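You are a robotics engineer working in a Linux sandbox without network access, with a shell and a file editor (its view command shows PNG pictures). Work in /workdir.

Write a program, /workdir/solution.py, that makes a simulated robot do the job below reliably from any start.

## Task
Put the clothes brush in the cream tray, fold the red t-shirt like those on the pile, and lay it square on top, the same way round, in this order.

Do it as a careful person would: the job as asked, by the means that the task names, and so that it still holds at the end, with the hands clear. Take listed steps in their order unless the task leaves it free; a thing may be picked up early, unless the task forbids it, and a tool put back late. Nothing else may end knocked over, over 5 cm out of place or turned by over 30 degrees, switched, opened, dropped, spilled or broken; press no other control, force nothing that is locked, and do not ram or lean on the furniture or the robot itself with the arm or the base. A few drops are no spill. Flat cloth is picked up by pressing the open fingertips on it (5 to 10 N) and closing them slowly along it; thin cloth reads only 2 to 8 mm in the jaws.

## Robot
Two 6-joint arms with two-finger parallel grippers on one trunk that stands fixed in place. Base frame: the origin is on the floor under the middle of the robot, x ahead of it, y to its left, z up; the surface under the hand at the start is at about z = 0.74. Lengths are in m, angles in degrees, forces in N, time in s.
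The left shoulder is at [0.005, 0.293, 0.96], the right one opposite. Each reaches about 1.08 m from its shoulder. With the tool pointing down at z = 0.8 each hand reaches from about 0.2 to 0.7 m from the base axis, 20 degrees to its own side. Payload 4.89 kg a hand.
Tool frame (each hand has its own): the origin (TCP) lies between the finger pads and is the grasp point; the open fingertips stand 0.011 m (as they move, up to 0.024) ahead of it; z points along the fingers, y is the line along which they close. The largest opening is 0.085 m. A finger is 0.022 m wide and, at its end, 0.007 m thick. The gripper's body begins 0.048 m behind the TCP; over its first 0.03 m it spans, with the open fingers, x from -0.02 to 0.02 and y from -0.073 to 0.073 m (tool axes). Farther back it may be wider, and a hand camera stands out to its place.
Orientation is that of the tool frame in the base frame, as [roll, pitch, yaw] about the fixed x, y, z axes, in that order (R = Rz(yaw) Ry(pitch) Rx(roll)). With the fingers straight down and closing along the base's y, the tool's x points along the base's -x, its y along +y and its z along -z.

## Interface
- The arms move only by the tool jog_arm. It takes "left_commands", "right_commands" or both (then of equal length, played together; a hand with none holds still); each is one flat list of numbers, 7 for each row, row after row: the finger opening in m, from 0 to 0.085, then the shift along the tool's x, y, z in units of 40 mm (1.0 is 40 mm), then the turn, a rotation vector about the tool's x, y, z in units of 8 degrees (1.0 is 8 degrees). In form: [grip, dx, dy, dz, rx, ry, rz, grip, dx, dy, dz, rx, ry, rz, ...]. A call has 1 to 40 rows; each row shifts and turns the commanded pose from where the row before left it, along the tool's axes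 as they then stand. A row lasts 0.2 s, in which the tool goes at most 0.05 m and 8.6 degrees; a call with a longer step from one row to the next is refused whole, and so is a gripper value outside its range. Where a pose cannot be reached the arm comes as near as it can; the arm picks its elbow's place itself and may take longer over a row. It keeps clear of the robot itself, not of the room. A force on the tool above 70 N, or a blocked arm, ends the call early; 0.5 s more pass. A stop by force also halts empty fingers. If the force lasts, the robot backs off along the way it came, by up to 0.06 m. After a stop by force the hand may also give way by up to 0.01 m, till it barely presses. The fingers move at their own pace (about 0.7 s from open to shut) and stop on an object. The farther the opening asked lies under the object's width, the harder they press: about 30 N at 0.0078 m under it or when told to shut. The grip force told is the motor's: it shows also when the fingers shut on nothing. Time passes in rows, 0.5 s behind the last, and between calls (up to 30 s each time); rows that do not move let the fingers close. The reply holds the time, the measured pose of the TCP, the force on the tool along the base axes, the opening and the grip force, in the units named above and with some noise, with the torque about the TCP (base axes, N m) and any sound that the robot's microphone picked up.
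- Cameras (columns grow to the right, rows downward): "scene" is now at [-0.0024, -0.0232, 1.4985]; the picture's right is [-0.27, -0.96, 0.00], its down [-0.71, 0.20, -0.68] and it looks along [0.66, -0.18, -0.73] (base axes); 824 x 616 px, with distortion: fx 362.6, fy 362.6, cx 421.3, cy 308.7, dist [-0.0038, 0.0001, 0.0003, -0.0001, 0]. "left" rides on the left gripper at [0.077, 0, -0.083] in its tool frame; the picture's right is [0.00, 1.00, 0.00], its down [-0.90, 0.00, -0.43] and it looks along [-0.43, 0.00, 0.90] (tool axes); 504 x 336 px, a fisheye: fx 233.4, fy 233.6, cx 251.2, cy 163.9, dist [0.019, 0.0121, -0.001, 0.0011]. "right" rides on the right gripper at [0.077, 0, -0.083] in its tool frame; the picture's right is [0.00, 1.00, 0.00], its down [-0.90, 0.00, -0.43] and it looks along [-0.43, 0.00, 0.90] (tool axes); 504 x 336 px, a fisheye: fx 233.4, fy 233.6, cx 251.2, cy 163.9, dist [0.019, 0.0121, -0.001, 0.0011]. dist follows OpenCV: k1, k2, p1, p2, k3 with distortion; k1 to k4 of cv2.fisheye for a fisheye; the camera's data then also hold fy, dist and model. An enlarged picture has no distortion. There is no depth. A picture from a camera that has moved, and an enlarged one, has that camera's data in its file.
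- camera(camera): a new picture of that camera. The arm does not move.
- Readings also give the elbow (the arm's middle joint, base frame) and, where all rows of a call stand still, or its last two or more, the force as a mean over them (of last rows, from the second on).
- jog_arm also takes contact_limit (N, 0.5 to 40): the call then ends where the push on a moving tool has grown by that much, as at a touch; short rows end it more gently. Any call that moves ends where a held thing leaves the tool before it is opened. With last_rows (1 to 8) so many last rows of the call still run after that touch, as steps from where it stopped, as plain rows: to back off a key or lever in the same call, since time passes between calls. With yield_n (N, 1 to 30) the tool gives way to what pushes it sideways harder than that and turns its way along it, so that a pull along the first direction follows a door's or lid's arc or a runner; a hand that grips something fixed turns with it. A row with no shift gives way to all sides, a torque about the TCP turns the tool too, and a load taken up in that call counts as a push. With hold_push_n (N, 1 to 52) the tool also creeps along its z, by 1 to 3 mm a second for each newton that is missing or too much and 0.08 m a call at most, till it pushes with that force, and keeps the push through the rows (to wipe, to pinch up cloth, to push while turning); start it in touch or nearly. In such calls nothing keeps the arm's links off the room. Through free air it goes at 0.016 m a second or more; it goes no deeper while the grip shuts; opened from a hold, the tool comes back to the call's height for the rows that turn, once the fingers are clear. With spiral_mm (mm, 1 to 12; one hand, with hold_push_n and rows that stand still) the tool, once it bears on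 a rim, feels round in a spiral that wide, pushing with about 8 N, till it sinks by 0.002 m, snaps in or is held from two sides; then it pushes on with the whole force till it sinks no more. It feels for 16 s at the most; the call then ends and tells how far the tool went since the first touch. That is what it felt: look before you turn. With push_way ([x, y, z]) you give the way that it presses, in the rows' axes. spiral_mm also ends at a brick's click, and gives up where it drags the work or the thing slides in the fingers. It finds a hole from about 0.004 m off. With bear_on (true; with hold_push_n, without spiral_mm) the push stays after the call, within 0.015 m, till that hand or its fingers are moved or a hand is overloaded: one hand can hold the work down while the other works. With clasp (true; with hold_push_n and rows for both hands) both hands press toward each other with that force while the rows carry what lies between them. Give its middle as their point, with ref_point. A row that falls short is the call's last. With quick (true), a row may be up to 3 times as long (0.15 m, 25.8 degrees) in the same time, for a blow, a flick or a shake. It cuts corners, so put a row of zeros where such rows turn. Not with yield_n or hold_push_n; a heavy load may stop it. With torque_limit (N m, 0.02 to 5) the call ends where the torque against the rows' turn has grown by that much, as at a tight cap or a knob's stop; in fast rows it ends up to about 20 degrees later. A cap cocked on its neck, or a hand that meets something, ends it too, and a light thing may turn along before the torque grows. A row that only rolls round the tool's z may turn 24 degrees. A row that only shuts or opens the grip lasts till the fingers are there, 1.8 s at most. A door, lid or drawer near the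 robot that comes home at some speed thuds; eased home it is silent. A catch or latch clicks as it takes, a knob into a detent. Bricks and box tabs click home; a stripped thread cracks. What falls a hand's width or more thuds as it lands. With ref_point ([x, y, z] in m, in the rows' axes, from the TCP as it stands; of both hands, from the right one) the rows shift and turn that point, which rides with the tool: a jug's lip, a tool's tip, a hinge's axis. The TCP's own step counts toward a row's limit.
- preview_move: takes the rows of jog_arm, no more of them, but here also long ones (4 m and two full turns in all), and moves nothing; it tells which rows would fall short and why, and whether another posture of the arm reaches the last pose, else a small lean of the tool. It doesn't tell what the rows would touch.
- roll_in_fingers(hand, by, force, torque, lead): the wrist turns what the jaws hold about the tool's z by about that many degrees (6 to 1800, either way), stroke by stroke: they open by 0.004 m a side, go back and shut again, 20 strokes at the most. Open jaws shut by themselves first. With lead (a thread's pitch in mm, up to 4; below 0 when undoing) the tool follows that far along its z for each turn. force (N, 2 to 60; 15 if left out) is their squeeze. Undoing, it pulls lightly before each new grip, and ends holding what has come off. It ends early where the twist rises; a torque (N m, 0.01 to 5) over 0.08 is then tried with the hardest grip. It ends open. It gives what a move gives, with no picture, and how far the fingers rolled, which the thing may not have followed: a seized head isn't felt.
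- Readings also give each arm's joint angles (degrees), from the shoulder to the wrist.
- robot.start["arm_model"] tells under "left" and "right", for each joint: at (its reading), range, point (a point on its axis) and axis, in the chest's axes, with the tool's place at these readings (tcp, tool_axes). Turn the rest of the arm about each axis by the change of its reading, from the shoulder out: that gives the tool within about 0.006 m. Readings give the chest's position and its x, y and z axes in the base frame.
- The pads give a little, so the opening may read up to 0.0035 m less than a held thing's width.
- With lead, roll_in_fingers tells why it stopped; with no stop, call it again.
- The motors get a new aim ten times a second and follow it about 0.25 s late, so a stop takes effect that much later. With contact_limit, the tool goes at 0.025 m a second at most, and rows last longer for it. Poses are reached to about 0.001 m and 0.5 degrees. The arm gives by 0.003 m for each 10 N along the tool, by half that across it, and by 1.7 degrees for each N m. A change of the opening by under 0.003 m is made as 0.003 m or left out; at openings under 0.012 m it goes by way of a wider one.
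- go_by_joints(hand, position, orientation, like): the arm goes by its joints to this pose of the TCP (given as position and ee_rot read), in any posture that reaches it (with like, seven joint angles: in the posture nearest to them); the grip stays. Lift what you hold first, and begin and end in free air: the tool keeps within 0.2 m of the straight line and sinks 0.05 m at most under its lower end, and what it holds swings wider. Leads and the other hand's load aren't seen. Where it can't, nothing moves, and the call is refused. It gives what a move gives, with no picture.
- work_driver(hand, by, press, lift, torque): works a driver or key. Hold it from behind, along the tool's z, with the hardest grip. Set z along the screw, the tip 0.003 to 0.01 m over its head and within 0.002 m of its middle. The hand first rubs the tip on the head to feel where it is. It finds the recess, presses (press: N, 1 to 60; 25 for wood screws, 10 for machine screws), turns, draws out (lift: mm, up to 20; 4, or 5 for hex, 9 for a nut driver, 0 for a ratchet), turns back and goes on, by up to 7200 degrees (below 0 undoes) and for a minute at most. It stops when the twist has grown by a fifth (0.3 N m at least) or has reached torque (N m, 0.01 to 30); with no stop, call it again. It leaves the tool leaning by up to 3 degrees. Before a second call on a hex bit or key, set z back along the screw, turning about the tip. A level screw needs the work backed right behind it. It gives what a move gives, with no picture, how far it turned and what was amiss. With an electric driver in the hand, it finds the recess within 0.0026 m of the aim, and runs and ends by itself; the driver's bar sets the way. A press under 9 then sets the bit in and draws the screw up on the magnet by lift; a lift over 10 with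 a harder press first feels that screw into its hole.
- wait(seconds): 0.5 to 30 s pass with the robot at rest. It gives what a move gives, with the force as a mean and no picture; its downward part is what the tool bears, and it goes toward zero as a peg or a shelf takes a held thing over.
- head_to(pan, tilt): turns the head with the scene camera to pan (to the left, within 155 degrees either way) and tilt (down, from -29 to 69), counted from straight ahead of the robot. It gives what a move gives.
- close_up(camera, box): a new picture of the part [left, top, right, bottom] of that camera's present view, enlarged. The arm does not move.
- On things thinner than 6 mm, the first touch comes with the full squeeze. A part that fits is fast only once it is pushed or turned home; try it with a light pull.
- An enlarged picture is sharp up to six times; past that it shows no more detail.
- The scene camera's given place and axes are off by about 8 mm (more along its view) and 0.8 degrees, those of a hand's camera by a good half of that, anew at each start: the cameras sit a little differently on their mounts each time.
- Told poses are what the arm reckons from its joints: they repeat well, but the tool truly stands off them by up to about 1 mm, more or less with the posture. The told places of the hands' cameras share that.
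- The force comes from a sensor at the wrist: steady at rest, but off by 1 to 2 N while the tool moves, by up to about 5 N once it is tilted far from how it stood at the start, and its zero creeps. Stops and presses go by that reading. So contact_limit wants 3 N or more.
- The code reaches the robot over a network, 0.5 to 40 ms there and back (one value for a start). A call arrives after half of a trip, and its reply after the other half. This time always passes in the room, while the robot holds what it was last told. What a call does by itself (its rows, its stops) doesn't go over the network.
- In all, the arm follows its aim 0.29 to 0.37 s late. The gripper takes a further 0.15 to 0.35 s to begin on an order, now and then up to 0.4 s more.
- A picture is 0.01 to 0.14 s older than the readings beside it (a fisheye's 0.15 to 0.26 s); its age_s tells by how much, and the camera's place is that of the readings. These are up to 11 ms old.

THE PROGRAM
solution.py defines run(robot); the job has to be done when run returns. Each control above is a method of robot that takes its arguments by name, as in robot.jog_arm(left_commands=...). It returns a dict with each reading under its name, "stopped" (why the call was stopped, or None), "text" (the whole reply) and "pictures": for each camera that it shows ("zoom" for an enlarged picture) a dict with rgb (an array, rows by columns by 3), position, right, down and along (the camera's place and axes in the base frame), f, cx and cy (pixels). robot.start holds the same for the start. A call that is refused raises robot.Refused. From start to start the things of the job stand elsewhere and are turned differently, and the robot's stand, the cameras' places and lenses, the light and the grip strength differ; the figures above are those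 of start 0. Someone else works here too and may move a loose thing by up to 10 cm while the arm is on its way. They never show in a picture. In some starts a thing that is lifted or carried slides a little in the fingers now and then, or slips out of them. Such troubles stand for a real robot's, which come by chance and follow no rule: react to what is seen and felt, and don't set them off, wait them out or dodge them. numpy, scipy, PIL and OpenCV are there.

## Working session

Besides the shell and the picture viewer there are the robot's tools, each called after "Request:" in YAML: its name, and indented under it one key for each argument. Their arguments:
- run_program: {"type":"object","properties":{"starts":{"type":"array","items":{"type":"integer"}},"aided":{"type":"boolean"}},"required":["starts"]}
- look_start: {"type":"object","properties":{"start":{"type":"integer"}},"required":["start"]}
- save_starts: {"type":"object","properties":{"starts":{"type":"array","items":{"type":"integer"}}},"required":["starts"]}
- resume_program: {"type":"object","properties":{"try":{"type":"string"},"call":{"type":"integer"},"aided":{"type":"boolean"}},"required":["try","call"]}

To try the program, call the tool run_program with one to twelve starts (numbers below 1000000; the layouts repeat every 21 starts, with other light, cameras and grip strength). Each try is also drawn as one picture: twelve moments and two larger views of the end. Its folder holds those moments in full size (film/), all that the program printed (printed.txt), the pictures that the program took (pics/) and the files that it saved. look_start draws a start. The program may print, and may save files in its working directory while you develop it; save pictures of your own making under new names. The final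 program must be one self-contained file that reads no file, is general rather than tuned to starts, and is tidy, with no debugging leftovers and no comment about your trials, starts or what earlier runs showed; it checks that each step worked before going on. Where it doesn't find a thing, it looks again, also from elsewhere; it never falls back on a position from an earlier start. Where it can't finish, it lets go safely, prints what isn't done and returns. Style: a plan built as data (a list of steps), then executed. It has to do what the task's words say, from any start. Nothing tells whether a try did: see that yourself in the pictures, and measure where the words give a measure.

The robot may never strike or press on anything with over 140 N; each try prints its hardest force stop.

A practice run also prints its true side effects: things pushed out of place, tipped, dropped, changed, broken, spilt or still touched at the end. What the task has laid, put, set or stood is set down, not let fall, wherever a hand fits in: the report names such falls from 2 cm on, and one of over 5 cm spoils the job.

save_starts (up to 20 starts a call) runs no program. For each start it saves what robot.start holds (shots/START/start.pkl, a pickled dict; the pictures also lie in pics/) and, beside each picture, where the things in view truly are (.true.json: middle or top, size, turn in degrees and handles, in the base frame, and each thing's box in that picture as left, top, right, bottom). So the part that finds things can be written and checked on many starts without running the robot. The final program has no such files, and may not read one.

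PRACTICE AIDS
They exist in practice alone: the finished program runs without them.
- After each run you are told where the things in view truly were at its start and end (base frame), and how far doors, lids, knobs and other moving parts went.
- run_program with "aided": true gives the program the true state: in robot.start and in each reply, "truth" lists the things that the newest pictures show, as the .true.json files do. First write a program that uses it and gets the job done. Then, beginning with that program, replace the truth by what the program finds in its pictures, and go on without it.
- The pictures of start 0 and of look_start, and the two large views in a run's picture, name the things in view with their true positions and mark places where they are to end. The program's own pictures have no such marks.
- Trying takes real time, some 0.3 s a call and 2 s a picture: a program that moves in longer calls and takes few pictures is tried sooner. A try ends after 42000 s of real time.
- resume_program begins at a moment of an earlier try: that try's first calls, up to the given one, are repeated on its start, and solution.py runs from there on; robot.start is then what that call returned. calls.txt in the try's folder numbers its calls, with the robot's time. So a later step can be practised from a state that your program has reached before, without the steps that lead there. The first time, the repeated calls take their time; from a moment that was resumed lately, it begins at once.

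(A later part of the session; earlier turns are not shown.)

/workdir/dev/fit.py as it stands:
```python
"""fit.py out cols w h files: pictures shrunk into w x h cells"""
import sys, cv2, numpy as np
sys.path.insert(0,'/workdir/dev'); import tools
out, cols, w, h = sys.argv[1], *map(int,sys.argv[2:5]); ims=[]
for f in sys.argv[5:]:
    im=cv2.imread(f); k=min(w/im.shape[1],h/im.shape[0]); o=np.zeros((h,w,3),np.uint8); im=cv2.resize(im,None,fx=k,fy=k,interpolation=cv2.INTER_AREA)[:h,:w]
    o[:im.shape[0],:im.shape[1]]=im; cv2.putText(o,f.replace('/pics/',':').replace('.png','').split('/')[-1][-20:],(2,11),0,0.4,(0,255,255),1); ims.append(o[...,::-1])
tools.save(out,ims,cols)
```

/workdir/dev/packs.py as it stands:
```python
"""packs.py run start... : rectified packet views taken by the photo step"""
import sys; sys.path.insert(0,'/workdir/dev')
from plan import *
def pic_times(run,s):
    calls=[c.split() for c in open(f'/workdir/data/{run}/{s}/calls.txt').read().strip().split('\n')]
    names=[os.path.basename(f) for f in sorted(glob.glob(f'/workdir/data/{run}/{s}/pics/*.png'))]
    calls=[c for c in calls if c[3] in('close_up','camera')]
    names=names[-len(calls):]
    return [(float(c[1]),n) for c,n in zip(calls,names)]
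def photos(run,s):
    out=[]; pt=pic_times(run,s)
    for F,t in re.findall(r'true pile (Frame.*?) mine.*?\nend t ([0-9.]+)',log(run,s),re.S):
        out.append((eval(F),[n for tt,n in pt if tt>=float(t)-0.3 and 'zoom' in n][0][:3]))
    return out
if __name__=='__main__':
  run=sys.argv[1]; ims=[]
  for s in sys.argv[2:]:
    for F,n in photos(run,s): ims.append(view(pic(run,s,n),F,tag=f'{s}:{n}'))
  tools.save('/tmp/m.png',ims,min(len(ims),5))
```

```bash
cd /workdir && cat src/s2_camera.py src/s3_find.py src/s4_shirt.py; cat dev/e26.py dev/e19.py dev/mk2.sh
```

```text
# ---------------------------------------------------------------- pictures

class Picture:
    """A picture with its camera, whose told place is put right by a small turn and shift (mount)."""

    def __init__(self, data, mount=np.zeros(6), arm_balls=()):
        self.data = data
        self.arm_balls = arm_balls
        told = np.stack([data["right"], data["down"], data["along"]], 1)
        self.axes = told @ Rotation.from_rotvec(mount[:3]).as_matrix()
        self.position = np.asarray(data["position"]) + told @ mount[3:]
        self.shape = data["rgb"].shape[:2]

    def pixels(self, points):
        d = self.data
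        x, y, z = np.moveaxis((np.asarray(points, float) - self.position) @ self.axes, -1, 0)
        a, b = x / np.maximum(z, 1e-3), y / np.maximum(z, 1e-3)
        if d.get("model") == "fisheye":
            off_axis = np.hypot(x, y) + 1e-12
            angle = np.arctan2(off_axis, z)
            scale = angle * np.polyval([*d["dist"][::-1], 1], angle ** 2) / off_axis
            a, b = x * scale, y * scale
        elif d.get("dist") is not None:
            k1, k2, p1, p2, k3 = d["dist"]
            a, b = np.clip(a, -20, 20), np.clip(b, -20, 20)
            r2 = np.minimum(a * a + b * b, 3)
            radial = np.polyval([k3, k2, k1, 1], r2)
            a, b = a * radial + 2 * p1 * a * b + p2 * (r2 + 2 * a * a), b * radial + p1 * (r2 + 2 * b * b) + 2 * p2 * a * b
        return np.clip(np.stack([d["cx"] + d["f"] * a, d["cy"] + d.get("fy", d["f"]) * b], -1), -3e4, 3e4)

    def span(self, length, xy):
        """About how many pixels this length takes up at a place on the table."""
        return round(length * self.data["f"] / norm(above(xy, 0.0) - self.position))

    def sample(self, image, points):
        """The values of an image of this picture's size at a grid of points."""
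        pixels = self.pixels(points).astype(np.float32)
        return cv2.remap(image.astype(np.float32), pixels[..., 0], pixels[..., 1], cv2.INTER_LINEAR)

    def cover(self, solids):
        """The pixels taken up by convex solids, each given by points."""
        mask = np.zeros(self.shape, np.uint8)
        for points in solids:
            points = points[(points - self.position) @ self.axes[:, 2] > 0.02]
            if len(points):
                cv2.fillConvexPoly(mask, cv2.convexHull(self.pixels(points).astype(np.int32)), 1)
        return mask > 0

    @cached_property
    def channels(self):
        """The logarithms of red, green and blue."""
        return np.moveaxis(np.log(cv2.GaussianBlur(self.data["rgb"].astype(np.float32), (0, 0), 0.8) + 4), 2, 0)

    @cached_property
    def hidden(self):
        """The pixels that the arms may take up."""
        rims = []
        for balls in self.arm_balls:
            for middle, radius in zip(balls, BALL_RADII + 0.012):
                across = np.linalg.svd((middle - self.position)[None])[2][1:]
                rims.append(middle + radius * unit(np.arange(0, 360, 30)) @ across)
        return self.cover(rims)

    @cached_property
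    def red(self):
        r, g, b = self.channels
        return (r - g - 1.2 * np.maximum(g - b, 0) > 0.4) & (r > np.log(22))


def block(frame, size, margin=0.0):
    """The corners of a box that stands on the table."""
    corners = frame.box(size, margin)
    return np.vstack([above(corners, 0.0), above(corners, size[2])])


def share_hidden(eye, points, postures, balls=slice(None)):
    """For each posture of an arm, the share of the points that it hides from the eye."""
    lengths = norm(points - eye)
    middles = postures[:, balls] - eye
    along = middles @ ((points - eye) / lengths[:, None]).T
    nearest = np.clip(along, 0, lengths)
    squared = (middles ** 2).sum(2)[..., None] - 2 * nearest * along + nearest ** 2
    return (squared < (BALL_RADII[balls, None] + 0.02) ** 2).any(1).mean(1)


class Eyes:
    """The scene camera on the head, and the cameras on the hands."""

    def __init__(self, robot, arms):
        self.robot, self.arms = robot, arms
        self.mount = np.zeros(6)
        self.wide = self.look()

    def develop(self, data):
        return Picture(data, self.mount, [balls_at(h, self.arms.aim[h]) for h in HANDS])

    def look(self):
        self.wide = self.develop(self.robot.camera(camera="scene")["pictures"]["scene"])
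        return self.wide

    def from_hand(self, hand):
        return Picture(self.robot.camera(camera=hand)["pictures"][hand])

    def turn_to(self, point):
        way = point - self.wide.position * UP
        self.robot.head_to(pan=float(angle_of(way)), tilt=float(min(np.degrees(np.arctan2(-way[2], norm(way[:2]))), 65)))
        return self.look()

    def close_up(self, points):
        """An enlarged picture that holds all the points; the head turns if it has to."""
        size = np.array(self.wide.shape[::-1])
        pixels = self.wide.pixels(points)
        if (pixels < 0).any() or (pixels > size).any():
            pixels = self.turn_to(np.mean(points, 0)).pixels(points)
        box = np.clip([pixels.min(0), pixels.max(0)], 0, size)
        return self.develop(self.robot.close_up(camera="scene", box=[int(v) for v in box.ravel()])["pictures"]["zoom"])

    def step_aside(self, points, hands):
        """Take those of these hands aside that are low or hide one of the points, and tell whether they got there."""
        arms, options = self.arms, {}
        for hand in hands:
            now = arms.aim[hand]
            if now.pos[2] < TABLE_Z + 0.2 or share_hidden(self.wide.position, points, balls_at(hand, now)[None])[0] > 0:
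                rest = resting_options(hand, now)
                options[hand] = rest._replace(cost=rest.cost + 600 * share_hidden(self.wide.position, points, arm_posture(hand, *rest[:3])[1]))
        return not options or arms.move({h: arms.aim[h].raised_to(0.2) for h in options}, arms.choose(options, arms.aim))

    def clear_view(self, corners, hands=HANDS):
        """Take these hands out of the way, then give a close-up of the space between the corners."""
        corners = np.asarray(corners)
        points = np.unique((2 * corners[:, None] + corners).reshape(-1, 3) / 3, axis=0)
        if not self.step_aside(points, hands):
            for hand in reversed(hands):
                self.step_aside(points, [hand])
        return self.close_up(corners)


class Patch:
    """A square grid of places on the table."""

    def __init__(self, middle, half, cell):
        self.corner, self.cell = np.asarray(middle[:2]) - half, cell
        ticks = np.arange(0, 2 * half, cell)
        self.xy = self.corner + np.stack(np.meshgrid(ticks, ticks, indexing="ij"), -1)

    def read(self, values, xy):
        index = np.moveaxis((np.asarray(xy) - self.corner) / self.cell, -1, 0)
        return ndimage.map_coordinates(values, index, order=1, mode="nearest")


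def largest_blob(mask):
    labels, count = ndimage.label(mask)
    return labels == 1 + np.argmax(np.bincount(labels.ravel())[1:]) if count else mask > 0


class Silhouette:
    """The largest red shape round a place, seen from above as if it lay at this height."""

    def __init__(self, picture, middle, blind=False, height=0.005, half=0.6, table=None):
        self.patch = Patch(middle, half, 0.0025)
        mask = picture.sample(picture.red & ~np.asarray(blind), above(self.patch.xy, height)) > 0.5
        if table is not None:
            mask &= table.moved(-0.1, 0).beyond(self.patch.xy, (TABLE[0] + 0.2, TABLE[1])) < 0
        self.mask = ndimage.binary_fill_holes(largest_blob(ndimage.binary_opening(mask, np.ones((2, 2)))))
        self.points = self.patch.xy[self.mask]
        self.area = len(self.points) * self.patch.cell ** 2

    @cached_property
    def depths(self):
        inside, outside = (cv2.distanceTransform(m.astype(np.uint8), cv2.DIST_L2, 5) for m in (self.mask, ~self.mask))
        return ndimage.gaussian_filter((inside - outside).astype(float), 1.0) * self.patch.cell

    def depth(self, xy):
        """How far the places lie inside the outline; below zero outside it."""
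        return self.patch.read(self.depths, xy)

    def extent(self, start, way, most=0.7):
        """How far the shape reaches from each start along the way."""
        lengths = np.arange(0, most, 0.001)
        return ((self.depth(np.asarray(start)[..., None, :] + lengths[:, None] * way) > 0) * lengths).max(-1)


# ---------------------------------------------------------------- finding the rigid things

def find_table(picture):
    """The table's middle and heading, from where its colour begins and ends. The view has to be on the table."""
    sight = picture.axes[:, 2]
    middle = (picture.position + sight * (TABLE_Z - picture.position[2]) / sight[2])[:2]
    patch = Patch(middle, 1.15, 0.005)
    grid = above(patch.xy, 0.0)
    seen = picture.sample(~picture.hidden & ~ndimage.binary_dilation(picture.red, iterations=3), grid) > 0.99
    colours = np.stack([cv2.GaussianBlur(picture.sample(c, grid), (0, 0), 0.8) for c in picture.channels], -1)
    change = colours - np.median(colours[seen & (norm(patch.xy - middle) < 0.3)], axis=0)
    shade = change.mean(2)
    likeness = np.exp(-(norm(change - shade[..., None]) / 0.07) ** 2 - (shade / 0.5) ** 2)
    slope = np.stack(np.gradient(likeness), -1)
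    at_edge = ndimage.binary_erosion(seen, iterations=4) & (norm(slope) > 0.02)
    places, slope = patch.xy[at_edge], slope[at_edge]
    ticks = np.arange(-1.6, 1.6, 0.005)

    def rise(way, among=slice(None)):
        votes = np.histogram((places[among] - middle) @ way, ticks, weights=slope[among] @ way)[0]
        return ndimage.gaussian_filter1d(votes, 1.2)

    yaws = np.arange(-70, 70, 0.25)
    votes = np.array([rise(unit(yaw)) for yaw in yaws]) * (abs(ticks[1:] + 0.4) < 0.32)
    best, front = np.unravel_index(np.argmax(votes), votes.shape)
    table = Frame(middle, yaws[best]).moved(ticks[front] + 0.0025 + TABLE[0] / 2, 0)
    ends = ndimage.gaussian_filter1d(rise(table.left, abs(table.local(places)[:, 0]) < TABLE[0] / 2), 2.0)
    span = round(TABLE[1] / 0.005)
    return table.moved(0, ticks[np.argmax(ends[:-span] - ends[span:])] + TABLE[1] / 2)


def best_box(picture, image, height, size, patch, yaws, table):
    """The box in which the image stands out most from a band round it: the contrast, and the box's frame."""
    plan = picture.sample(image, above(patch.xy, height)) * (table.beyond(patch.xy, TABLE) < 0.0)
    plan = cv2.GaussianBlur(plan, (0, 0), 0.03 * size[0] / patch.cell)
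    centre = (len(plan) - 1) / 2
    inner, outer = (tuple(int((s + band) / patch.cell) // 2 * 2 + 1 for s in size[1::-1]) for band in (0, 0.04))
    share = np.prod(inner) / np.prod(outer)
    best = (-np.inf, None)
    for yaw in yaws:
        turned = cv2.warpAffine(plan, cv2.getRotationMatrix2D((centre, centre), -float(yaw), 1), plan.shape)
        contrast = (cv2.blur(turned, inner) - cv2.blur(turned, outer)) / (1 - share)
        peak = np.unravel_index(np.argmax(contrast), contrast.shape)
        if contrast[peak] > best[0]:
            best = (contrast[peak], Frame(patch.corner + centre * patch.cell, yaw).moved(*(np.array(peak) - centre) * patch.cell))
    return best


def find_box(picture, image, height, size, table, near, least, turn=90):
    """The frame of a box-shaped thing, sought near a place or on the whole table; None if none stands out enough."""
    patch = Patch(table.origin, 0.9, 0.006) if near is None else Patch(near, 0.16 + 0.7 * size[0], 0.004)
    rough = best_box(picture, image, height, size, patch, table.yaw + np.arange(-turn, turn, 6), table)[1]
    patch = Patch(rough.origin, 0.04 + 0.7 * size[0], 0.0015)
    contrast, frame = best_box(picture, image, height, size, patch, rough.yaw + np.arange(-6, 6.1, 0.5), table)
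    print("   box", size, "contrast %.2f" % contrast, frame)  # DEV
    return frame if contrast > least else None


def on_table(picture, table):
    """The pixels that show the table top or what lies on it."""
    return picture.cover([above(subdivided(table.box(TABLE, -0.03), 0.05), 0.0)]) & ~picture.hidden


def creaminess(picture, table):
    """From 0 to 1 for each pixel, as it is lighter and warmer than the table."""
    r, g, b = picture.channels
    cream, shown = r - b + (r + g + b) / 6, on_table(picture, table) & ~picture.red
    if not shown.any():
        return np.zeros(picture.shape)
    return np.clip((cream - np.median(cream[shown]) - 0.02) / 0.15, 0, 1) * (r > np.median(r[shown]) - 0.25) * (r - g < 0.6) * shown


def find_tray(picture, table, near=None, others=()):
    """The tray's frame. others are solids that may cover a part of it."""
    image = np.where(picture.cover(others), 0.45, creaminess(picture, table))
    return find_box(picture, image, 0.012, (TRAY[0] + 0.012, TRAY[1] + 0.01), table, near, 0.35)


def tray_has_moved(picture, table, tray, hand_pose):
    """Whether some of the tray shows outside its known place; the hand and the brush in it may hide the rest."""
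    brush = block(Frame(hand_pose.pos[:2], hand_pose.yaw), (*BRUSH[:2], 0.06), 0.02) + (hand_pose.pos[2] - TABLE_Z - 0.04) * UP
    patch = Patch(tray.origin, 0.2, 0.002)
    cream = picture.sample(creaminess(picture, table) * ~picture.cover([brush]), above(patch.xy, 0.012)) > 0.5
    astray = ndimage.binary_opening(cream & (tray.beyond(patch.xy, TRAY) > 0.012), np.ones((5, 5)))
    print("   astray", astray.sum() * patch.cell ** 2)  # DEV
    return astray.sum() * patch.cell ** 2 > 0.001


def find_print(picture, guess, height):
    """The frame of the pale lettering on a red shirt's chest; None unless all of it shows near the guess."""
    patch = Patch(guess.origin, 0.13, 0.002)
    green, cloth = (picture.sample(image, above(patch.xy, height)) for image in (picture.channels[1], picture.red))
    cloth = ndimage.binary_fill_holes(cloth > 0.5) & (norm(patch.xy - guess.origin) < 0.125)
    letters = patch.xy[cloth & (green > np.median(green[cloth]) + 0.8)] if cloth.any() else []
    if len(letters) < 500:
        return None
    spreads, axes = np.linalg.eigh(np.cov(letters.T))
    print("   print", len(letters), letters.mean(0), np.sqrt(spreads), "%.1f" % wrap(angle_of(axes[:, 0]), 180))  # DEV
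    if abs(np.sqrt(spreads) - [0.025, 0.04]).max() > 0.006:
        return None
    return Frame(letters.mean(0), guess.yaw + wrap(angle_of(axes[:, 0]) - PRINT_SLANT - guess.yaw, 180))


def find_pile(picture, table, near, top, chest):
    """The pile by its outline, and more exactly by the top shirt's print if its frame on the pile (chest) is known."""
    image = np.where(picture.hidden, 0.4, ndimage.binary_fill_holes(picture.red))
    body = find_box(picture, image, 0.6 * top, np.add(PILE[:2], 0.8 * top - 0.026), table, near, 0.5, 36)
    for middle in (near, body and body.origin):
        if middle is not None and chest:
            lettering = find_print(picture, Frame(middle, table.yaw).moved(*chest.origin), top)
            if lettering:
                return lettering.moved(0, 0, -chest.yaw).moved(*-chest.origin)
< truncated lines 297-364 >
...= np.linspace(-0.45, 0.45, 28) * width
    seen = shirt.extent(line.world([(0, s) for s in across]), -line.ahead)
    outline = subdivided(SHIRT, 0.012)
    inward = [0.38, 0] - outline[::2]
    holds = outline[::2] + 0.025 * inward / norm(inward)[:, None]
    best = None
    for left, right in holds[np.argwhere(abs(norm(holds[:, None] - holds) + 0.03 - min(width, 0.78)) < 0.07)]:
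        fold, scale = Frame((left + right) / 2, angle_of(left - right) - 90), [1, width / norm(left - right)]
        depth, along = (fold.local(outline) * scale).T
        flaps = np.where(abs(along - across[:, None]) < 0.009, depth, 0)
        error = seen - abs(flaps).max(1)
        misfit = abs(error - np.median(error)).mean() + 0.15 * abs(np.median(error)) + 0.1 * abs(norm(left - right) - width)
        if best is None or misfit < best[0]:
            best = misfit, fold.local(SLEEVE_SPOTS) * scale, flaps, np.median(error), left, right
    if best is None or best[0] > 0.05 or abs(best[3]) > 0.16:
        raise Setback("the shirt does not lie open enough to tell its sleeves")
    print("   fit %.3f shift %.3f" % (best[0], best[3]), best[4], best[5], best[1].tolist(), "seen", seen[::3])  # DEV
    spots, flaps, shift = best[1:4]
    found = {}
    for hand, (depth, along) in zip(HANDS, spots[np.argsort(-spots[:, 1])]):
        other_flap = np.interp(along, across, (-np.sign(depth) * flaps).max(1))
        if abs(along) < width / 2 - 0.13 and abs(depth) < other_flap + 0.02:
            raise Setback("a sleeve lies under other cloth")
        found[hand] = inside_edge(shirt, line.world([-abs(depth) - shift, along]), 0.022)
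    return found


def square_up(shirt, frame, stations):
    """The frame at the middle of the cloth's near edge, and the cloth's reach to either side at these distances from it."""
    across = np.linspace(-0.18, 0.18, 19)
    for _ in range(4):
        sides = np.array([shirt.extent(frame.world([(s, 0) for s in stations]), SIDE[h] * frame.left, 0.45) for h in HANDS])
        frame = frame.moved(0, np.median(sides[0] - sides[1]) / 2)
        edge = 0.2 - shirt.extent(frame.world([(0.2, s) for s in across]), -frame.ahead, 0.4)
        slope, offset = siegelslopes(edge, across)
        frame = frame.moved(offset, 0, -np.degrees(np.arctan(slope)))
    print("   squared", frame, "edge", (edge - offset - slope * across)[::2], "sides", sides.tolist())  # DEV
    if abs(edge - offset - slope * across).mean() > 0.012:
        raise Setback("the shirt's near edge is not straight")
    return frame, sides


def follow(shirt, frame, outline):
    """The frame near the given one that lays this piece of outline on the cloth's edge."""
    def misfit(move):
        return shirt.depth(frame.moved(*move).world(outline))

    rough = min(((0, left, 0) for left in np.arange(-0.1, 0.15, 0.01)), key=lambda move: abs(misfit(move)).mean())
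    fit = least_squares(misfit, rough, loss="soft_l1", f_scale=0.003, x_scale=[0.01, 0.01, 3])
    print("   follow", fit.x, "%.4f" % abs(fit.fun).mean())  # DEV
    if abs(fit.fun).mean() > 0.008:
        raise Setback("the shirt no longer lies as it was laid")
    return frame.moved(*fit.x)


def find_letters(picture, shirt, height=0.005):
    """The places at which the pale lettering shows on the cloth."""
    green = picture.sample(picture.channels[1], above(shirt.patch.xy, height))
    inside = shirt.depths > 0.03
    return shirt.patch.xy[inside & (green > np.median(green[shirt.mask]) + 0.9)] if inside.any() else np.zeros((0, 2))


def pleated_area(picture, chest, height):
    """How much of the folded shirt's top round the lettering shows a pleat's dark line or the edge of its sheen."""
    cell = 0.00125
    ahead, left = np.meshgrid(np.arange(-0.13, 0.09, cell), np.arange(-0.13, 0.1, cell), indexing="ij")
    red, green = (picture.sample(channel, above(chest.world(np.stack([ahead, left], -1)), height)) for channel in picture.channels[:2])
    letters = (green > np.median(green) + 0.8) & (abs(ahead) < 0.08) & (abs(left) < 0.1)
    plain = ndimage.distance_transform_edt(~letters) * cell > 0.015
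    light, sheen = (ndimage.gaussian_filter(image, (1, 3)) for image in ((red + green) / 2, green - red))
    lines = (ndimage.grey_closing(light, (9, 1)) - light > 0.2) | (abs(ndimage.gaussian_filter(sheen, 1, order=(1, 0))) > 0.06)
    return (lines & plain).sum() * cell ** 2


import random


def pts(job):
    t = truth(job.arms.robot.camera(camera="scene"), "red t-shirt")
    return np.array(t["own_corners"] + [t["neck"]]) if t else np.zeros((5, 3))


def try_shake(job, name, stroke, rhythm):
    t0 = _time.time()
    try:
        shake(job.arms, stroke, rhythm)
    except Setback as e:
        print("SHAKEFAIL", name, e)
        if "lost" in str(e):
            raise
    job.arms.reply = job.arms.robot.wait(seconds=0.8)
    return _time.time() - t0


def shake_one(job, hand):
    arms = job.arms
    side = np.append(0.07 * unit(bearing(hand, arms.aim[hand].pos) + 90), 0)
    kinds = [("A", side, [1, 1, -1, -1] * 3), ("B", side, [1, -1] * 5), ("C", -0.14 * UP, [1, 0] * 4)]
    random.shuffle(kinds)
    out = ["0", (100 * (arms.aim[hand].pos[2] - pts(job)[:, 2])).round().astype(int)]
    for name, stroke, rhythm in kinds:
        try_shake(job, name, stroke, rhythm)
        out += [name, (100 * (arms.aim[hand].pos[2] - pts(job)[:, 2])).round().astype(int)]
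    print("SH1", hand[0], *out, arms.opening(hand))


def shake_two(job, hold, site):
    arms = job.arms
    out = ["0", "%.3f" % hold.width, (100 * (arms.aim["left"].pos[2] - pts(job)[:, 2])).round().astype(int)]
    hold.width -= 0.06
    carry(arms, hold.at(site, 0.08, 0.64))
    kinds = [("D", np.append(-0.14 * site.ahead, 0), [1, 1, 0, 0] * 3), ("E", -0.14 * UP, [1, 0] * 4)]
    random.shuffle(kinds)
    for name, stroke, rhythm in kinds:
        try_shake(job, name, stroke, rhythm)
        out += [name, (100 * (arms.aim["left"].pos[2] - pts(job)[:, 2])).round().astype(int)]
    carry(arms, hold.at(site, -0.05, 0.54))
    hold.tauten(0.85, 3)
    hold.width -= 0.012
    print("SH2", *out, "T", "%.3f" % hold.width, (100 * (arms.aim["left"].pos[2] - pts(job)[:, 2])).round().astype(int))


def run(robot):
    job = Job(robot)
    random.seed(int(robot.start["pictures"]["scene"]["rgb"].sum()))
    look_round(job)
    make_room(job)
    while job.arms.reply["time"] < 235:
        print("== open_out", job.arms.reply["time"])
        try:
            open_out(job)
            print("== fold_in_half")
        except (Setback, robot.Refused) as e:
            print("Could not:", e)
            free_hands(job)


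def top_view(job):
    pile = job.pile
    job.eyes.clear_view(block(pile, PILE, 0.1))
    T = job.arms.robot.camera(camera="scene").get("truth", [])
    for t in T:
        if t["name"] == "folded red t-shirt" and t["centre"][2] > 0.76:
            pile = Frame(np.array(t["centre"][:2]), t["yaw"] + 90)
    print("true pile", pile, "mine", job.pile)
    tell(job, "end", pile)


PLAN.insert(-1, Step("photo", top_view))
MOST_SETBACKS = 4
#!/bin/bash
# usage: dev/mk2.sh driver.py  -> solution.py = src/s0 + dev head + rest of src + driver
cd /workdir; cat src/s0_base.py dev/head.py src/s[1-9]_*.py "$@" > solution.py; python3 -m py_compile solution.py
```

```bash
cd /workdir && sed -n 108,150p src/s3_find.py && sed -n 1,35p src/s4_shirt.py && cat dev/head.py dev/fl.sh dev/sub.py && ls data data/039
```

```text
    image = np.where(picture.hidden, 0.4, ndimage.binary_fill_holes(picture.red))
    body = find_box(picture, image, 0.6 * top, np.add(PILE[:2], 0.8 * top - 0.026), table, near, 0.5, 36)
    for middle in (near, body and body.origin):
        if middle is not None and chest:
            lettering = find_print(picture, Frame(middle, table.yaw).moved(*chest.origin), top)
            if lettering:
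                return lettering.moved(0, 0, -chest.yaw).moved(*-chest.origin)
    # The sloping shoulders leave the far corners empty, which draws the best box back.
    return body and body.moved(0.01, 0)


def find_brush(picture, table, top, near=None):
    """The brush by its wooden back at the height top; if it has rolled over, by the wood and the dark bristles beside it."""
    shown, size = on_table(picture, table), np.add(BRUSH[:2], 0.004)
    r, g, b = picture.channels
    wood = np.clip((g - b - 0.5 * (r - g) - 0.17) / 0.25, 0, 1) * (r > np.log(50)) * shown
    upright = find_box(picture, wood, top - 0.005, size, table, near, 0.55)
    if upright is not None:
        return upright
    by_wood = ndimage.distance_transform_edt(~ndimage.binary_opening(wood > 0.7)) < picture.span(0.03, table.origin if near is None else near)
    bristles = by_wood & shown & ~picture.red & (picture.channels.max(0) < np.log(60))
    return find_box(picture, np.maximum(wood, bristles), top - 0.008, size, table, near, 0.38)


def find_fingertip(picture, pose):
    """The end of the nearer of two shut fingers: where it is, and where the picture shows it (None if it doesn't)."""
    x, y, z = pose.rotation.as_matrix().T
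    end = pose.pos + finger_reach(0) * z + 0.007 * y * np.sign(y @ (picture.position - pose.pos))
    across, along = np.meshgrid(np.arange(-0.065, 0.065, 0.0005), np.arange(-0.065, 0.065, 0.0005))
    grid = end + across[..., None] * x + along[..., None] * z
    pattern = np.ones((57, 81), np.float32)
    pattern[:33, 18:63] = 0
    match = cv2.matchTemplate(picture.sample(np.logaddexp(picture.channels.max(0), 3.0), grid), pattern, cv2.TM_CCOEFF_NORMED)
    row, column = np.unravel_index(np.argmax(match), match.shape)
    print("   tip %.2f" % match.max(), end, across[0, column + 40].round(4), along[row + 32, 0].round(4))  # DEV
    face_on = abs(y @ (end - picture.position)) > 0.7 * norm(end - picture.position)
    return end, picture.pixels(grid[row + 32, column + 40]) if face_on and match.max() > 0.78 else None


# ---------------------------------------------------------------- measuring the shirt

def hang_length(picture, top, pile):
    """How far the cloth hangs down below this point; None if the picture doesn't show it."""
    side = np.append(unit(angle_of(top - picture.position) + 90), 0)
    across, down = np.meshgrid(np.arange(-0.2, 0.2, 0.004), np.arange(0, top[2] - TABLE_Z + 0.04, 0.004))
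    cloth = largest_blob(picture.sample(picture.red & ~picture.cover([pile]), top + across[..., None] * side - down[..., None] * UP) > 0.5)
    return down[cloth].max() if cloth.sum() > 200 else None


def inside_edge(shirt, xy, inset):
    """The nearest place so far inside the outline, and the heading into the cloth there."""
    places = shirt.patch.xy[abs(shirt.depths - inset) < 0.002]
    if not len(places):
        raise Setback("the shirt is not where it was laid")
    spot = places[np.argmin(norm(places - xy))]
    ring = unit(np.arange(0, 360, 20))
    return spot, angle_of(shirt.depth(spot + 0.025 * ring) @ ring)


def find_tip(shirt, root, allowed=None):
    """Where to pinch the end of the cloth that lies farthest from the root, and the heading into the cloth."""
    points = shirt.points if allowed is None else shirt.points[allowed]
    if len(points) < 50:
        raise Setback("the shirt's end is not seen on the table")
    tip = points[np.argmax(norm(points - root))]
    heading = angle_of(shirt.points[norm(shirt.points - tip) < 0.05].mean(0) - tip)
    return tip + 0.028 * unit(heading), heading


def find_sleeves(shirt, line, width):
    """Where to pinch the sleeves of a shirt that hung between two hands and was laid down behind their line.



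import time as _time
_print = print
_T0 = _time.time()
np.set_printoptions(legacy="1.25", precision=3, suppress=True)


def print(*a):
    with open("log.txt", "a") as f:
        _print(*a, file=f)


def truth(s, name):
    for t in s.get("truth", []):
        if t["name"] == name:
            return t


def show(arms, tag=""):
    s = arms.reply
    print(tag, "t", s["time"], "real %.0f" % (_time.time() - _T0), *[f"| {h[0]} {np.round(s[h+'_position'],3).tolist()} y{arms.aim[h].yaw:.0f} t{np.round(arms.aim[h].tilt).tolist()} F{s[h+'_wrist_force']} o{s[h+'_opening']} g{s[h+'_grasp_force']}" for h in HANDS])


_move = Arms.move


def _logged(self, *legs, **kw):
    ok = _move(self, *legs, **kw)
    if not ok and "contact_limit" not in kw:
        print("STOPPED", self.reply["time"], str(self.reply["stopped"])[:120], [l[:200] for l in self.reply["text"].split("\n") if "row" in l])
    return ok


Arms.move = _logged


_close_up = None


def log_pile(job):
    T = job.arms.robot.camera(camera="scene").get("truth", [])
    P = sorted(((t["centre"][2], *job.pile.local(t["centre"]).round(3).tolist(), round(t["yaw"] + 90 - job.pile.yaw)) for t in T if t["name"] == "folded red t-shirt"))
    print("PILES", [p[1:] for p in P])


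def tell(job, tag="", frame=None):
    t = truth(job.arms.robot.camera(camera="scene"), "red t-shirt")
    show(job.arms, tag)
    if t:
        P = np.array(t["own_corners"] + [t["neck"]])
        if frame is not None:
            P = np.c_[frame.local(P), P[:, 2] - TABLE_Z]
        print("     truth", P.round(3).tolist(), t["lies_open"], t["top_z"], frame.local(t["corners"]).round(3).tolist() if frame is not None else "")
r=$1; shift; for s in "$@"; do f=/workdir/data/$r/$s/log.txt; echo -n "$s: "; sed -n '/== open_out/,$p' $f | grep "^hang\|   lifted\|^taut\|Could\|^==\|^length\|^check " | sed -E "s/ t [0-9].*//; s/   lifted //; s/'left': /L/; s/'right': /R/; s/, [0-9.]+\)/)/g; s/[{}()]//g; s/ T .*//; s/^(length [0-9.]+).*/\1/; s/([LR])0\.00/\1/g; s/== (.)[a-z]*_?(.).*/\U\1\2/; s/Could not.*/FAIL/; s/hang 0/h/; s/taut 0/w/; s/overhang 0/o/; s/pleats 0/p/" | tr '\n' ' '; echo; grep -A1 "^end" $f | grep truth | sed -E 's/.*(\[[^]]*\])\] 0\.[0-9]+ (0\.[0-9]+)/     neck \1 top \2/; s/, /,/g; s/\b0\././g'; done
def sub(path, a, b):
    path='/workdir/'+path
    s=open(path).read(); assert s.count(a)==1, (path, a, s.count(a)); open(path,'w').write(s.replace(a,b))
data:
014
018
019
021
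025
026
027
028
029
030
031
032
033
034
035
037
038
039

data/039:
100
101
105
82
85
87
97
99
```

```bash
cd /workdir && cat dev/at.py dev/hangs.py; ls data/039/97 | head; sed -n 1,400p data/039/97/calls.txt | cut -c1-150 | sed -n 52,70p; grep -n "diag\|site\|SH2\|fit \|truth" data/039/97/log.txt | cut -c1-220 | head -24
```

```text
"""at.py run cols w h start:tag[:nth] ... : montage of the zoom picture taken at the time of the log line that begins with tag"""
import sys; sys.path.insert(0,'/workdir/dev')
from packs import *
import subprocess
run=sys.argv[1]; files=[]
for a in sys.argv[5:]:
    s,tag,*n=a.split(':')
    ts=[float(t) for t in re.findall(r'^'+tag+r'.*? t ([0-9.]+)',log(run,s),re.M)]
    for t in ([ts[int(n[0])]] if n else ts):
        c=[(abs(tt-t),-k,nm) for k,(tt,nm) in enumerate(pic_times(run,s)) if 'zoom' in nm and tt>=t-0.5]
        files.append(f'/workdir/data/{run}/{s}/pics/'+min(c)[2])
print(*[f.split('/')[4]+':'+f.split('/')[-1][:3] for f in files])
subprocess.run(['python3','/workdir/dev/fit.py','/tmp/m.png',*sys.argv[2:5],*files])
import re,glob,sys,numpy as np
for a in sys.argv[1:]:
    t=open(f'/workdir/data/{a}/log.txt').read(); print(a,end=': ')
    for m in re.finditer(r'(hang \S+|diag hold|sleeve hold) t (\S+) real \d+ \| l (\[.*?\]).*? o(\S+) .*?\| r (\[.*?\])[^\n]*\n\s+truth (\[\[.*?\]\])',t):
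        l,r,P=(np.array(eval(m[k])) for k in (3,5,6))
        if m[1][0]!='h': print(m[1][0].upper(),end='\n   ' if m[1][0]=='d' else ' '); continue
        h='L' if float(m[4])<.02 else 'R'
        d=np.linalg.norm(P-(l if h=='L' else r),axis=1)
        print(h+m[1][7:9],'('+' '.join('%d'%round(100*x) for x in d)+')',end=' ')
    print()
calls.txt
log.txt
pics
printed.txt
52 78.5 s jog_arm
53 81.5 s jog_arm
54 84.4 s jog_arm
55 84.4 s camera
56 87.7 s jog_arm
57 89.0 s wait
58 89.0 s camera
59 91.8 s jog_arm
60 93.1 s wait
61 93.1 s camera
62 97.2 s jog_arm
63 98.5 s wait
64 98.5 s camera
65 98.6 s camera
66 102.7 s jog_arm
67 102.7 s camera
68 106.5 s jog_arm
69 106.5 s camera
70 106.5 s close_up
27:   site 5 Frame(origin=array([ 0.638, -0.055]), yaw=-60.5)
31:     truth [[0.752, -0.401, 0.742], [0.79, -0.337, 0.823], [0.733, -0.218, 0.741], [0.555, -0.084, 0.741], [0.764, -0.118, 0.748]] 0.21 1.071 
34:   site 8 Frame(origin=array([ 0.638, -0.01 ]), yaw=59.5)
38:     truth [[0.818, 0.284, 0.776], [0.649, -0.046, 0.745], [0.752, 0.062, 0.762], [0.778, 0.268, 1.312], [0.84, 0.277, 0.962]] 0.18 1.324 
41:   site 18 Frame(origin=array([ 0.533, -0.069]), yaw=0)
44:SH2 0 0.741 [30  4 48  1 35] E [36  4 51  2 36] D [36  4 51  2 36] T 0.753 [30  4 48  2 35]
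45:diag hold t 138.9 real 2601 | l [0.483, 0.314, 1.28] y0 t[-0.0, -0.0] F[-0.8, -3.2, -1.4] o0.0035 g40.1 | r [0.483, -0.451, 1.28] y-0 t[0.0, 0.0] F[-0.4, 0.7, -0.3] o0.0025 g36.0
46:     truth [[0.454, -0.143, 0.977], [0.454, -0.439, 1.245], [0.486, -0.198, 0.803], [0.461, 0.314, 1.265], [0.491, 0.158, 0.934]] 0.14 1.273 
47:diag laid t 151.3 real 2790 | l [0.808, 0.289, 1.019] y-10 t[0.0, 0.0] F[-0.4, -0.4, -0.2] o0.0405 g0.1 | r [0.582, -0.419, 1.022] y-0 t[-0.0, 0.0] F[-0.2, -1.1, 0.4] o0.0405 g0.0
48:     truth [[0.73, -0.133, 0.749], [0.963, -0.433, 0.75], [0.57, -0.189, 0.741], [0.978, 0.303, 0.763], [0.715, 0.164, 0.744]] 0.63 0.77 
49:   fit 0.017 shift -0.042 [0.55  0.316] [ 0.045 -0.229] [[0.07781277394315123, 0.35920094580262185], [0.4178803518680694, -0.012612972487835413]] seen [0.064 0.119 0.19  0.424 0.408 0.389 0.36  0.337 0.247 0.12 ]
55:   site 5 Frame(origin=array([ 0.638, -0.055]), yaw=-60.5)
59:     truth [[0.646, -0.146, 0.741], [0.832, -0.269, 0.777], [0.792, -0.355, 1.111], [0.642, -0.059, 0.752], [0.756, -0.347, 0.867]] 0.15 1.231 
62:   site 8 Frame(origin=array([ 0.638, -0.01 ]), yaw=59.5)
66:     truth [[0.836, 0.29, 0.762], [0.622, 0.019, 0.742], [0.67, 0.027, 0.75], [0.789, 0.266, 1.273], [0.801, 0.231, 0.969]] 0.15 1.299 
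69:   site 5 Frame(origin=array([ 0.638, -0.055]), yaw=-60.5)
73:     truth [[0.823, -0.267, 0.884], [0.788, -0.321, 1.259], [0.807, -0.312, 1.275], [0.756, -0.169, 0.741], [0.865, -0.278, 0.904]] 0.1 1.285 
76:   site 8 Frame(origin=array([ 0.638, -0.01 ]), yaw=59.5)
80:     truth [[0.832, 0.199, 0.765], [0.645, 0.023, 0.742], [0.743, -0.003, 0.749], [0.795, 0.258, 1.238], [0.79, 0.159, 0.907]] 0.19 1.264 
83:   site 18 Frame(origin=array([ 0.533, -0.069]), yaw=0)
86:SH2 0 0.680 [32  3 46  3 33] E [36  3 49  3 35] D [35  3 49  3 36] T 0.680 [32  3 47  3 35]
87:diag hold t 341.1 real 6926 | l [0.484, 0.278, 1.279] y-0 t[-0.0, 0.0] F[-0.6, -2.6, -1.2] o0.0065 g24.9 | r [0.485, -0.414, 1.279] y0 t[0.0, 0.0] F[-0.5, 2.3, -0.4] o0.004 g11.9
88:     truth [[0.504, -0.101, 0.957], [0.468, -0.412, 1.247], [0.511, -0.205, 0.81], [0.482, 0.278, 1.252], [0.545, 0.147, 0.929]] 0.13 1.278 
89:diag laid t 352.8 real 7081 | l [0.808, 0.288, 1.019] y-10 t[0.0, 0.0] F[0.2, 0.2, -1.0] o0.0405 g0.0 | r [0.58, -0.419, 1.018] y-0 t[0.0, -0.0] F[-0.6, 0.4, -0.1] o0.04 g0.0
```

```bash
cd /workdir && cat dev/packs.py; ls dev/*.py | tr '\n' ' '; cat dev/ds.sh dev/cmp.sh
```

```text
"""packs.py run start... : rectified packet views taken by the photo step"""
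import sys; sys.path.insert(0,'/workdir/dev')
from plan import *
def pic_times(run,s):
    calls=[c.split() for c in open(f'/workdir/data/{run}/{s}/calls.txt').read().strip().split('\n')]
    names=[os.path.basename(f) for f in sorted(glob.glob(f'/workdir/data/{run}/{s}/pics/*.png'))]
    calls=[c for c in calls if c[3] in('close_up','camera')]
    names=names[-len(calls):]
    return [(float(c[1]),n) for c,n in zip(calls,names)]
def photos(run,s):
    out=[]; pt=pic_times(run,s)
    for F,t in re.findall(r'true pile (Frame.*?) mine.*?\nend t ([0-9.]+)',log(run,s),re.S):
        out.append((eval(F),[n for tt,n in pt if tt>=float(t)-0.3 and 'zoom' in n][0][:3]))
    return out
if __name__=='__main__':
  run=sys.argv[1]; ims=[]
  for s in sys.argv[2:]:
    for F,n in photos(run,s): ims.append(view(pic(run,s,n),F,tag=f'{s}:{n}'))
  tools.save('/tmp/m.png',ims,min(len(ims),5))
dev/at.py dev/crop.py dev/e1.py dev/e10.py dev/e11.py dev/e12.py dev/e13.py dev/e14.py dev/e15.py dev/e16.py dev/e17.py dev/e18.py dev/e19.py dev/e2.py dev/e20.py dev/e21.py dev/e22.py dev/e23.py dev/e24.py dev/e25.py dev/e26.py dev/e3.py dev/e4.py dev/e5.py dev/e6.py dev/e7.py dev/e8.py dev/e9.py dev/fake.py dev/fake2.py dev/fit.py dev/hangs.py dev/head.py dev/lay.py dev/layouts.py dev/lib0.py dev/lib1.py dev/lib2.py dev/lib3.py dev/lib4.py dev/lib5.py dev/mont.py dev/packs.py dev/plan.py dev/restore.py dev/scan7.py dev/sites.py dev/sub.py dev/t_check.py dev/t_chk.py dev/t_feat.py dev/t_feat2.py dev/t_find.py dev/t_find2.py dev/t_print.py dev/t_set.py dev/t_top.py dev/t_track.py dev/t_way.py dev/tools.py dev/v.py #!/bin/bash
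cd /workdir; sh dev/mk2.sh dev/e19.py; python3 dev/sites.py "$@" 2>&1 | sed -E 's/\|(hang|diag|sleeve|flat|half|halved|side|turn)//g; s/site /s/g; s/push (.)[a-z]* ([-0-9.]*) [-0-9.]* [-0-9.]* [-0-9.]* cost /\1\2 c/g' | cut -c1-200
cd /workdir; sh dev/ds.sh $(seq 0 19) > /tmp/after.txt; grep '!!\|Error' /tmp/after.txt
for i in $(seq 0 19); do grep site /tmp/log$i.txt | tail -3 | sed -E 's/.*array\(\[ *([^]]*)\]\), yaw=(.*)\)/\1,\2/' | tr '\n' '|'; echo; done > /tmp/sites_after.txt
python3 - <<'F'
import numpy as np
A,B=[[np.array([eval(x) for x in l.strip().split('|')[:3]]) for l in open('/tmp/sites_%s.txt'%n)] for n in ('before','after')]
for i,(a,b) in enumerate(zip(A,B)):
    d=[(k,(b-a)[k].round(2).tolist()) for k in range(3) if abs(b-a)[k].max()>0]
    if d: print(i,d)
F
```

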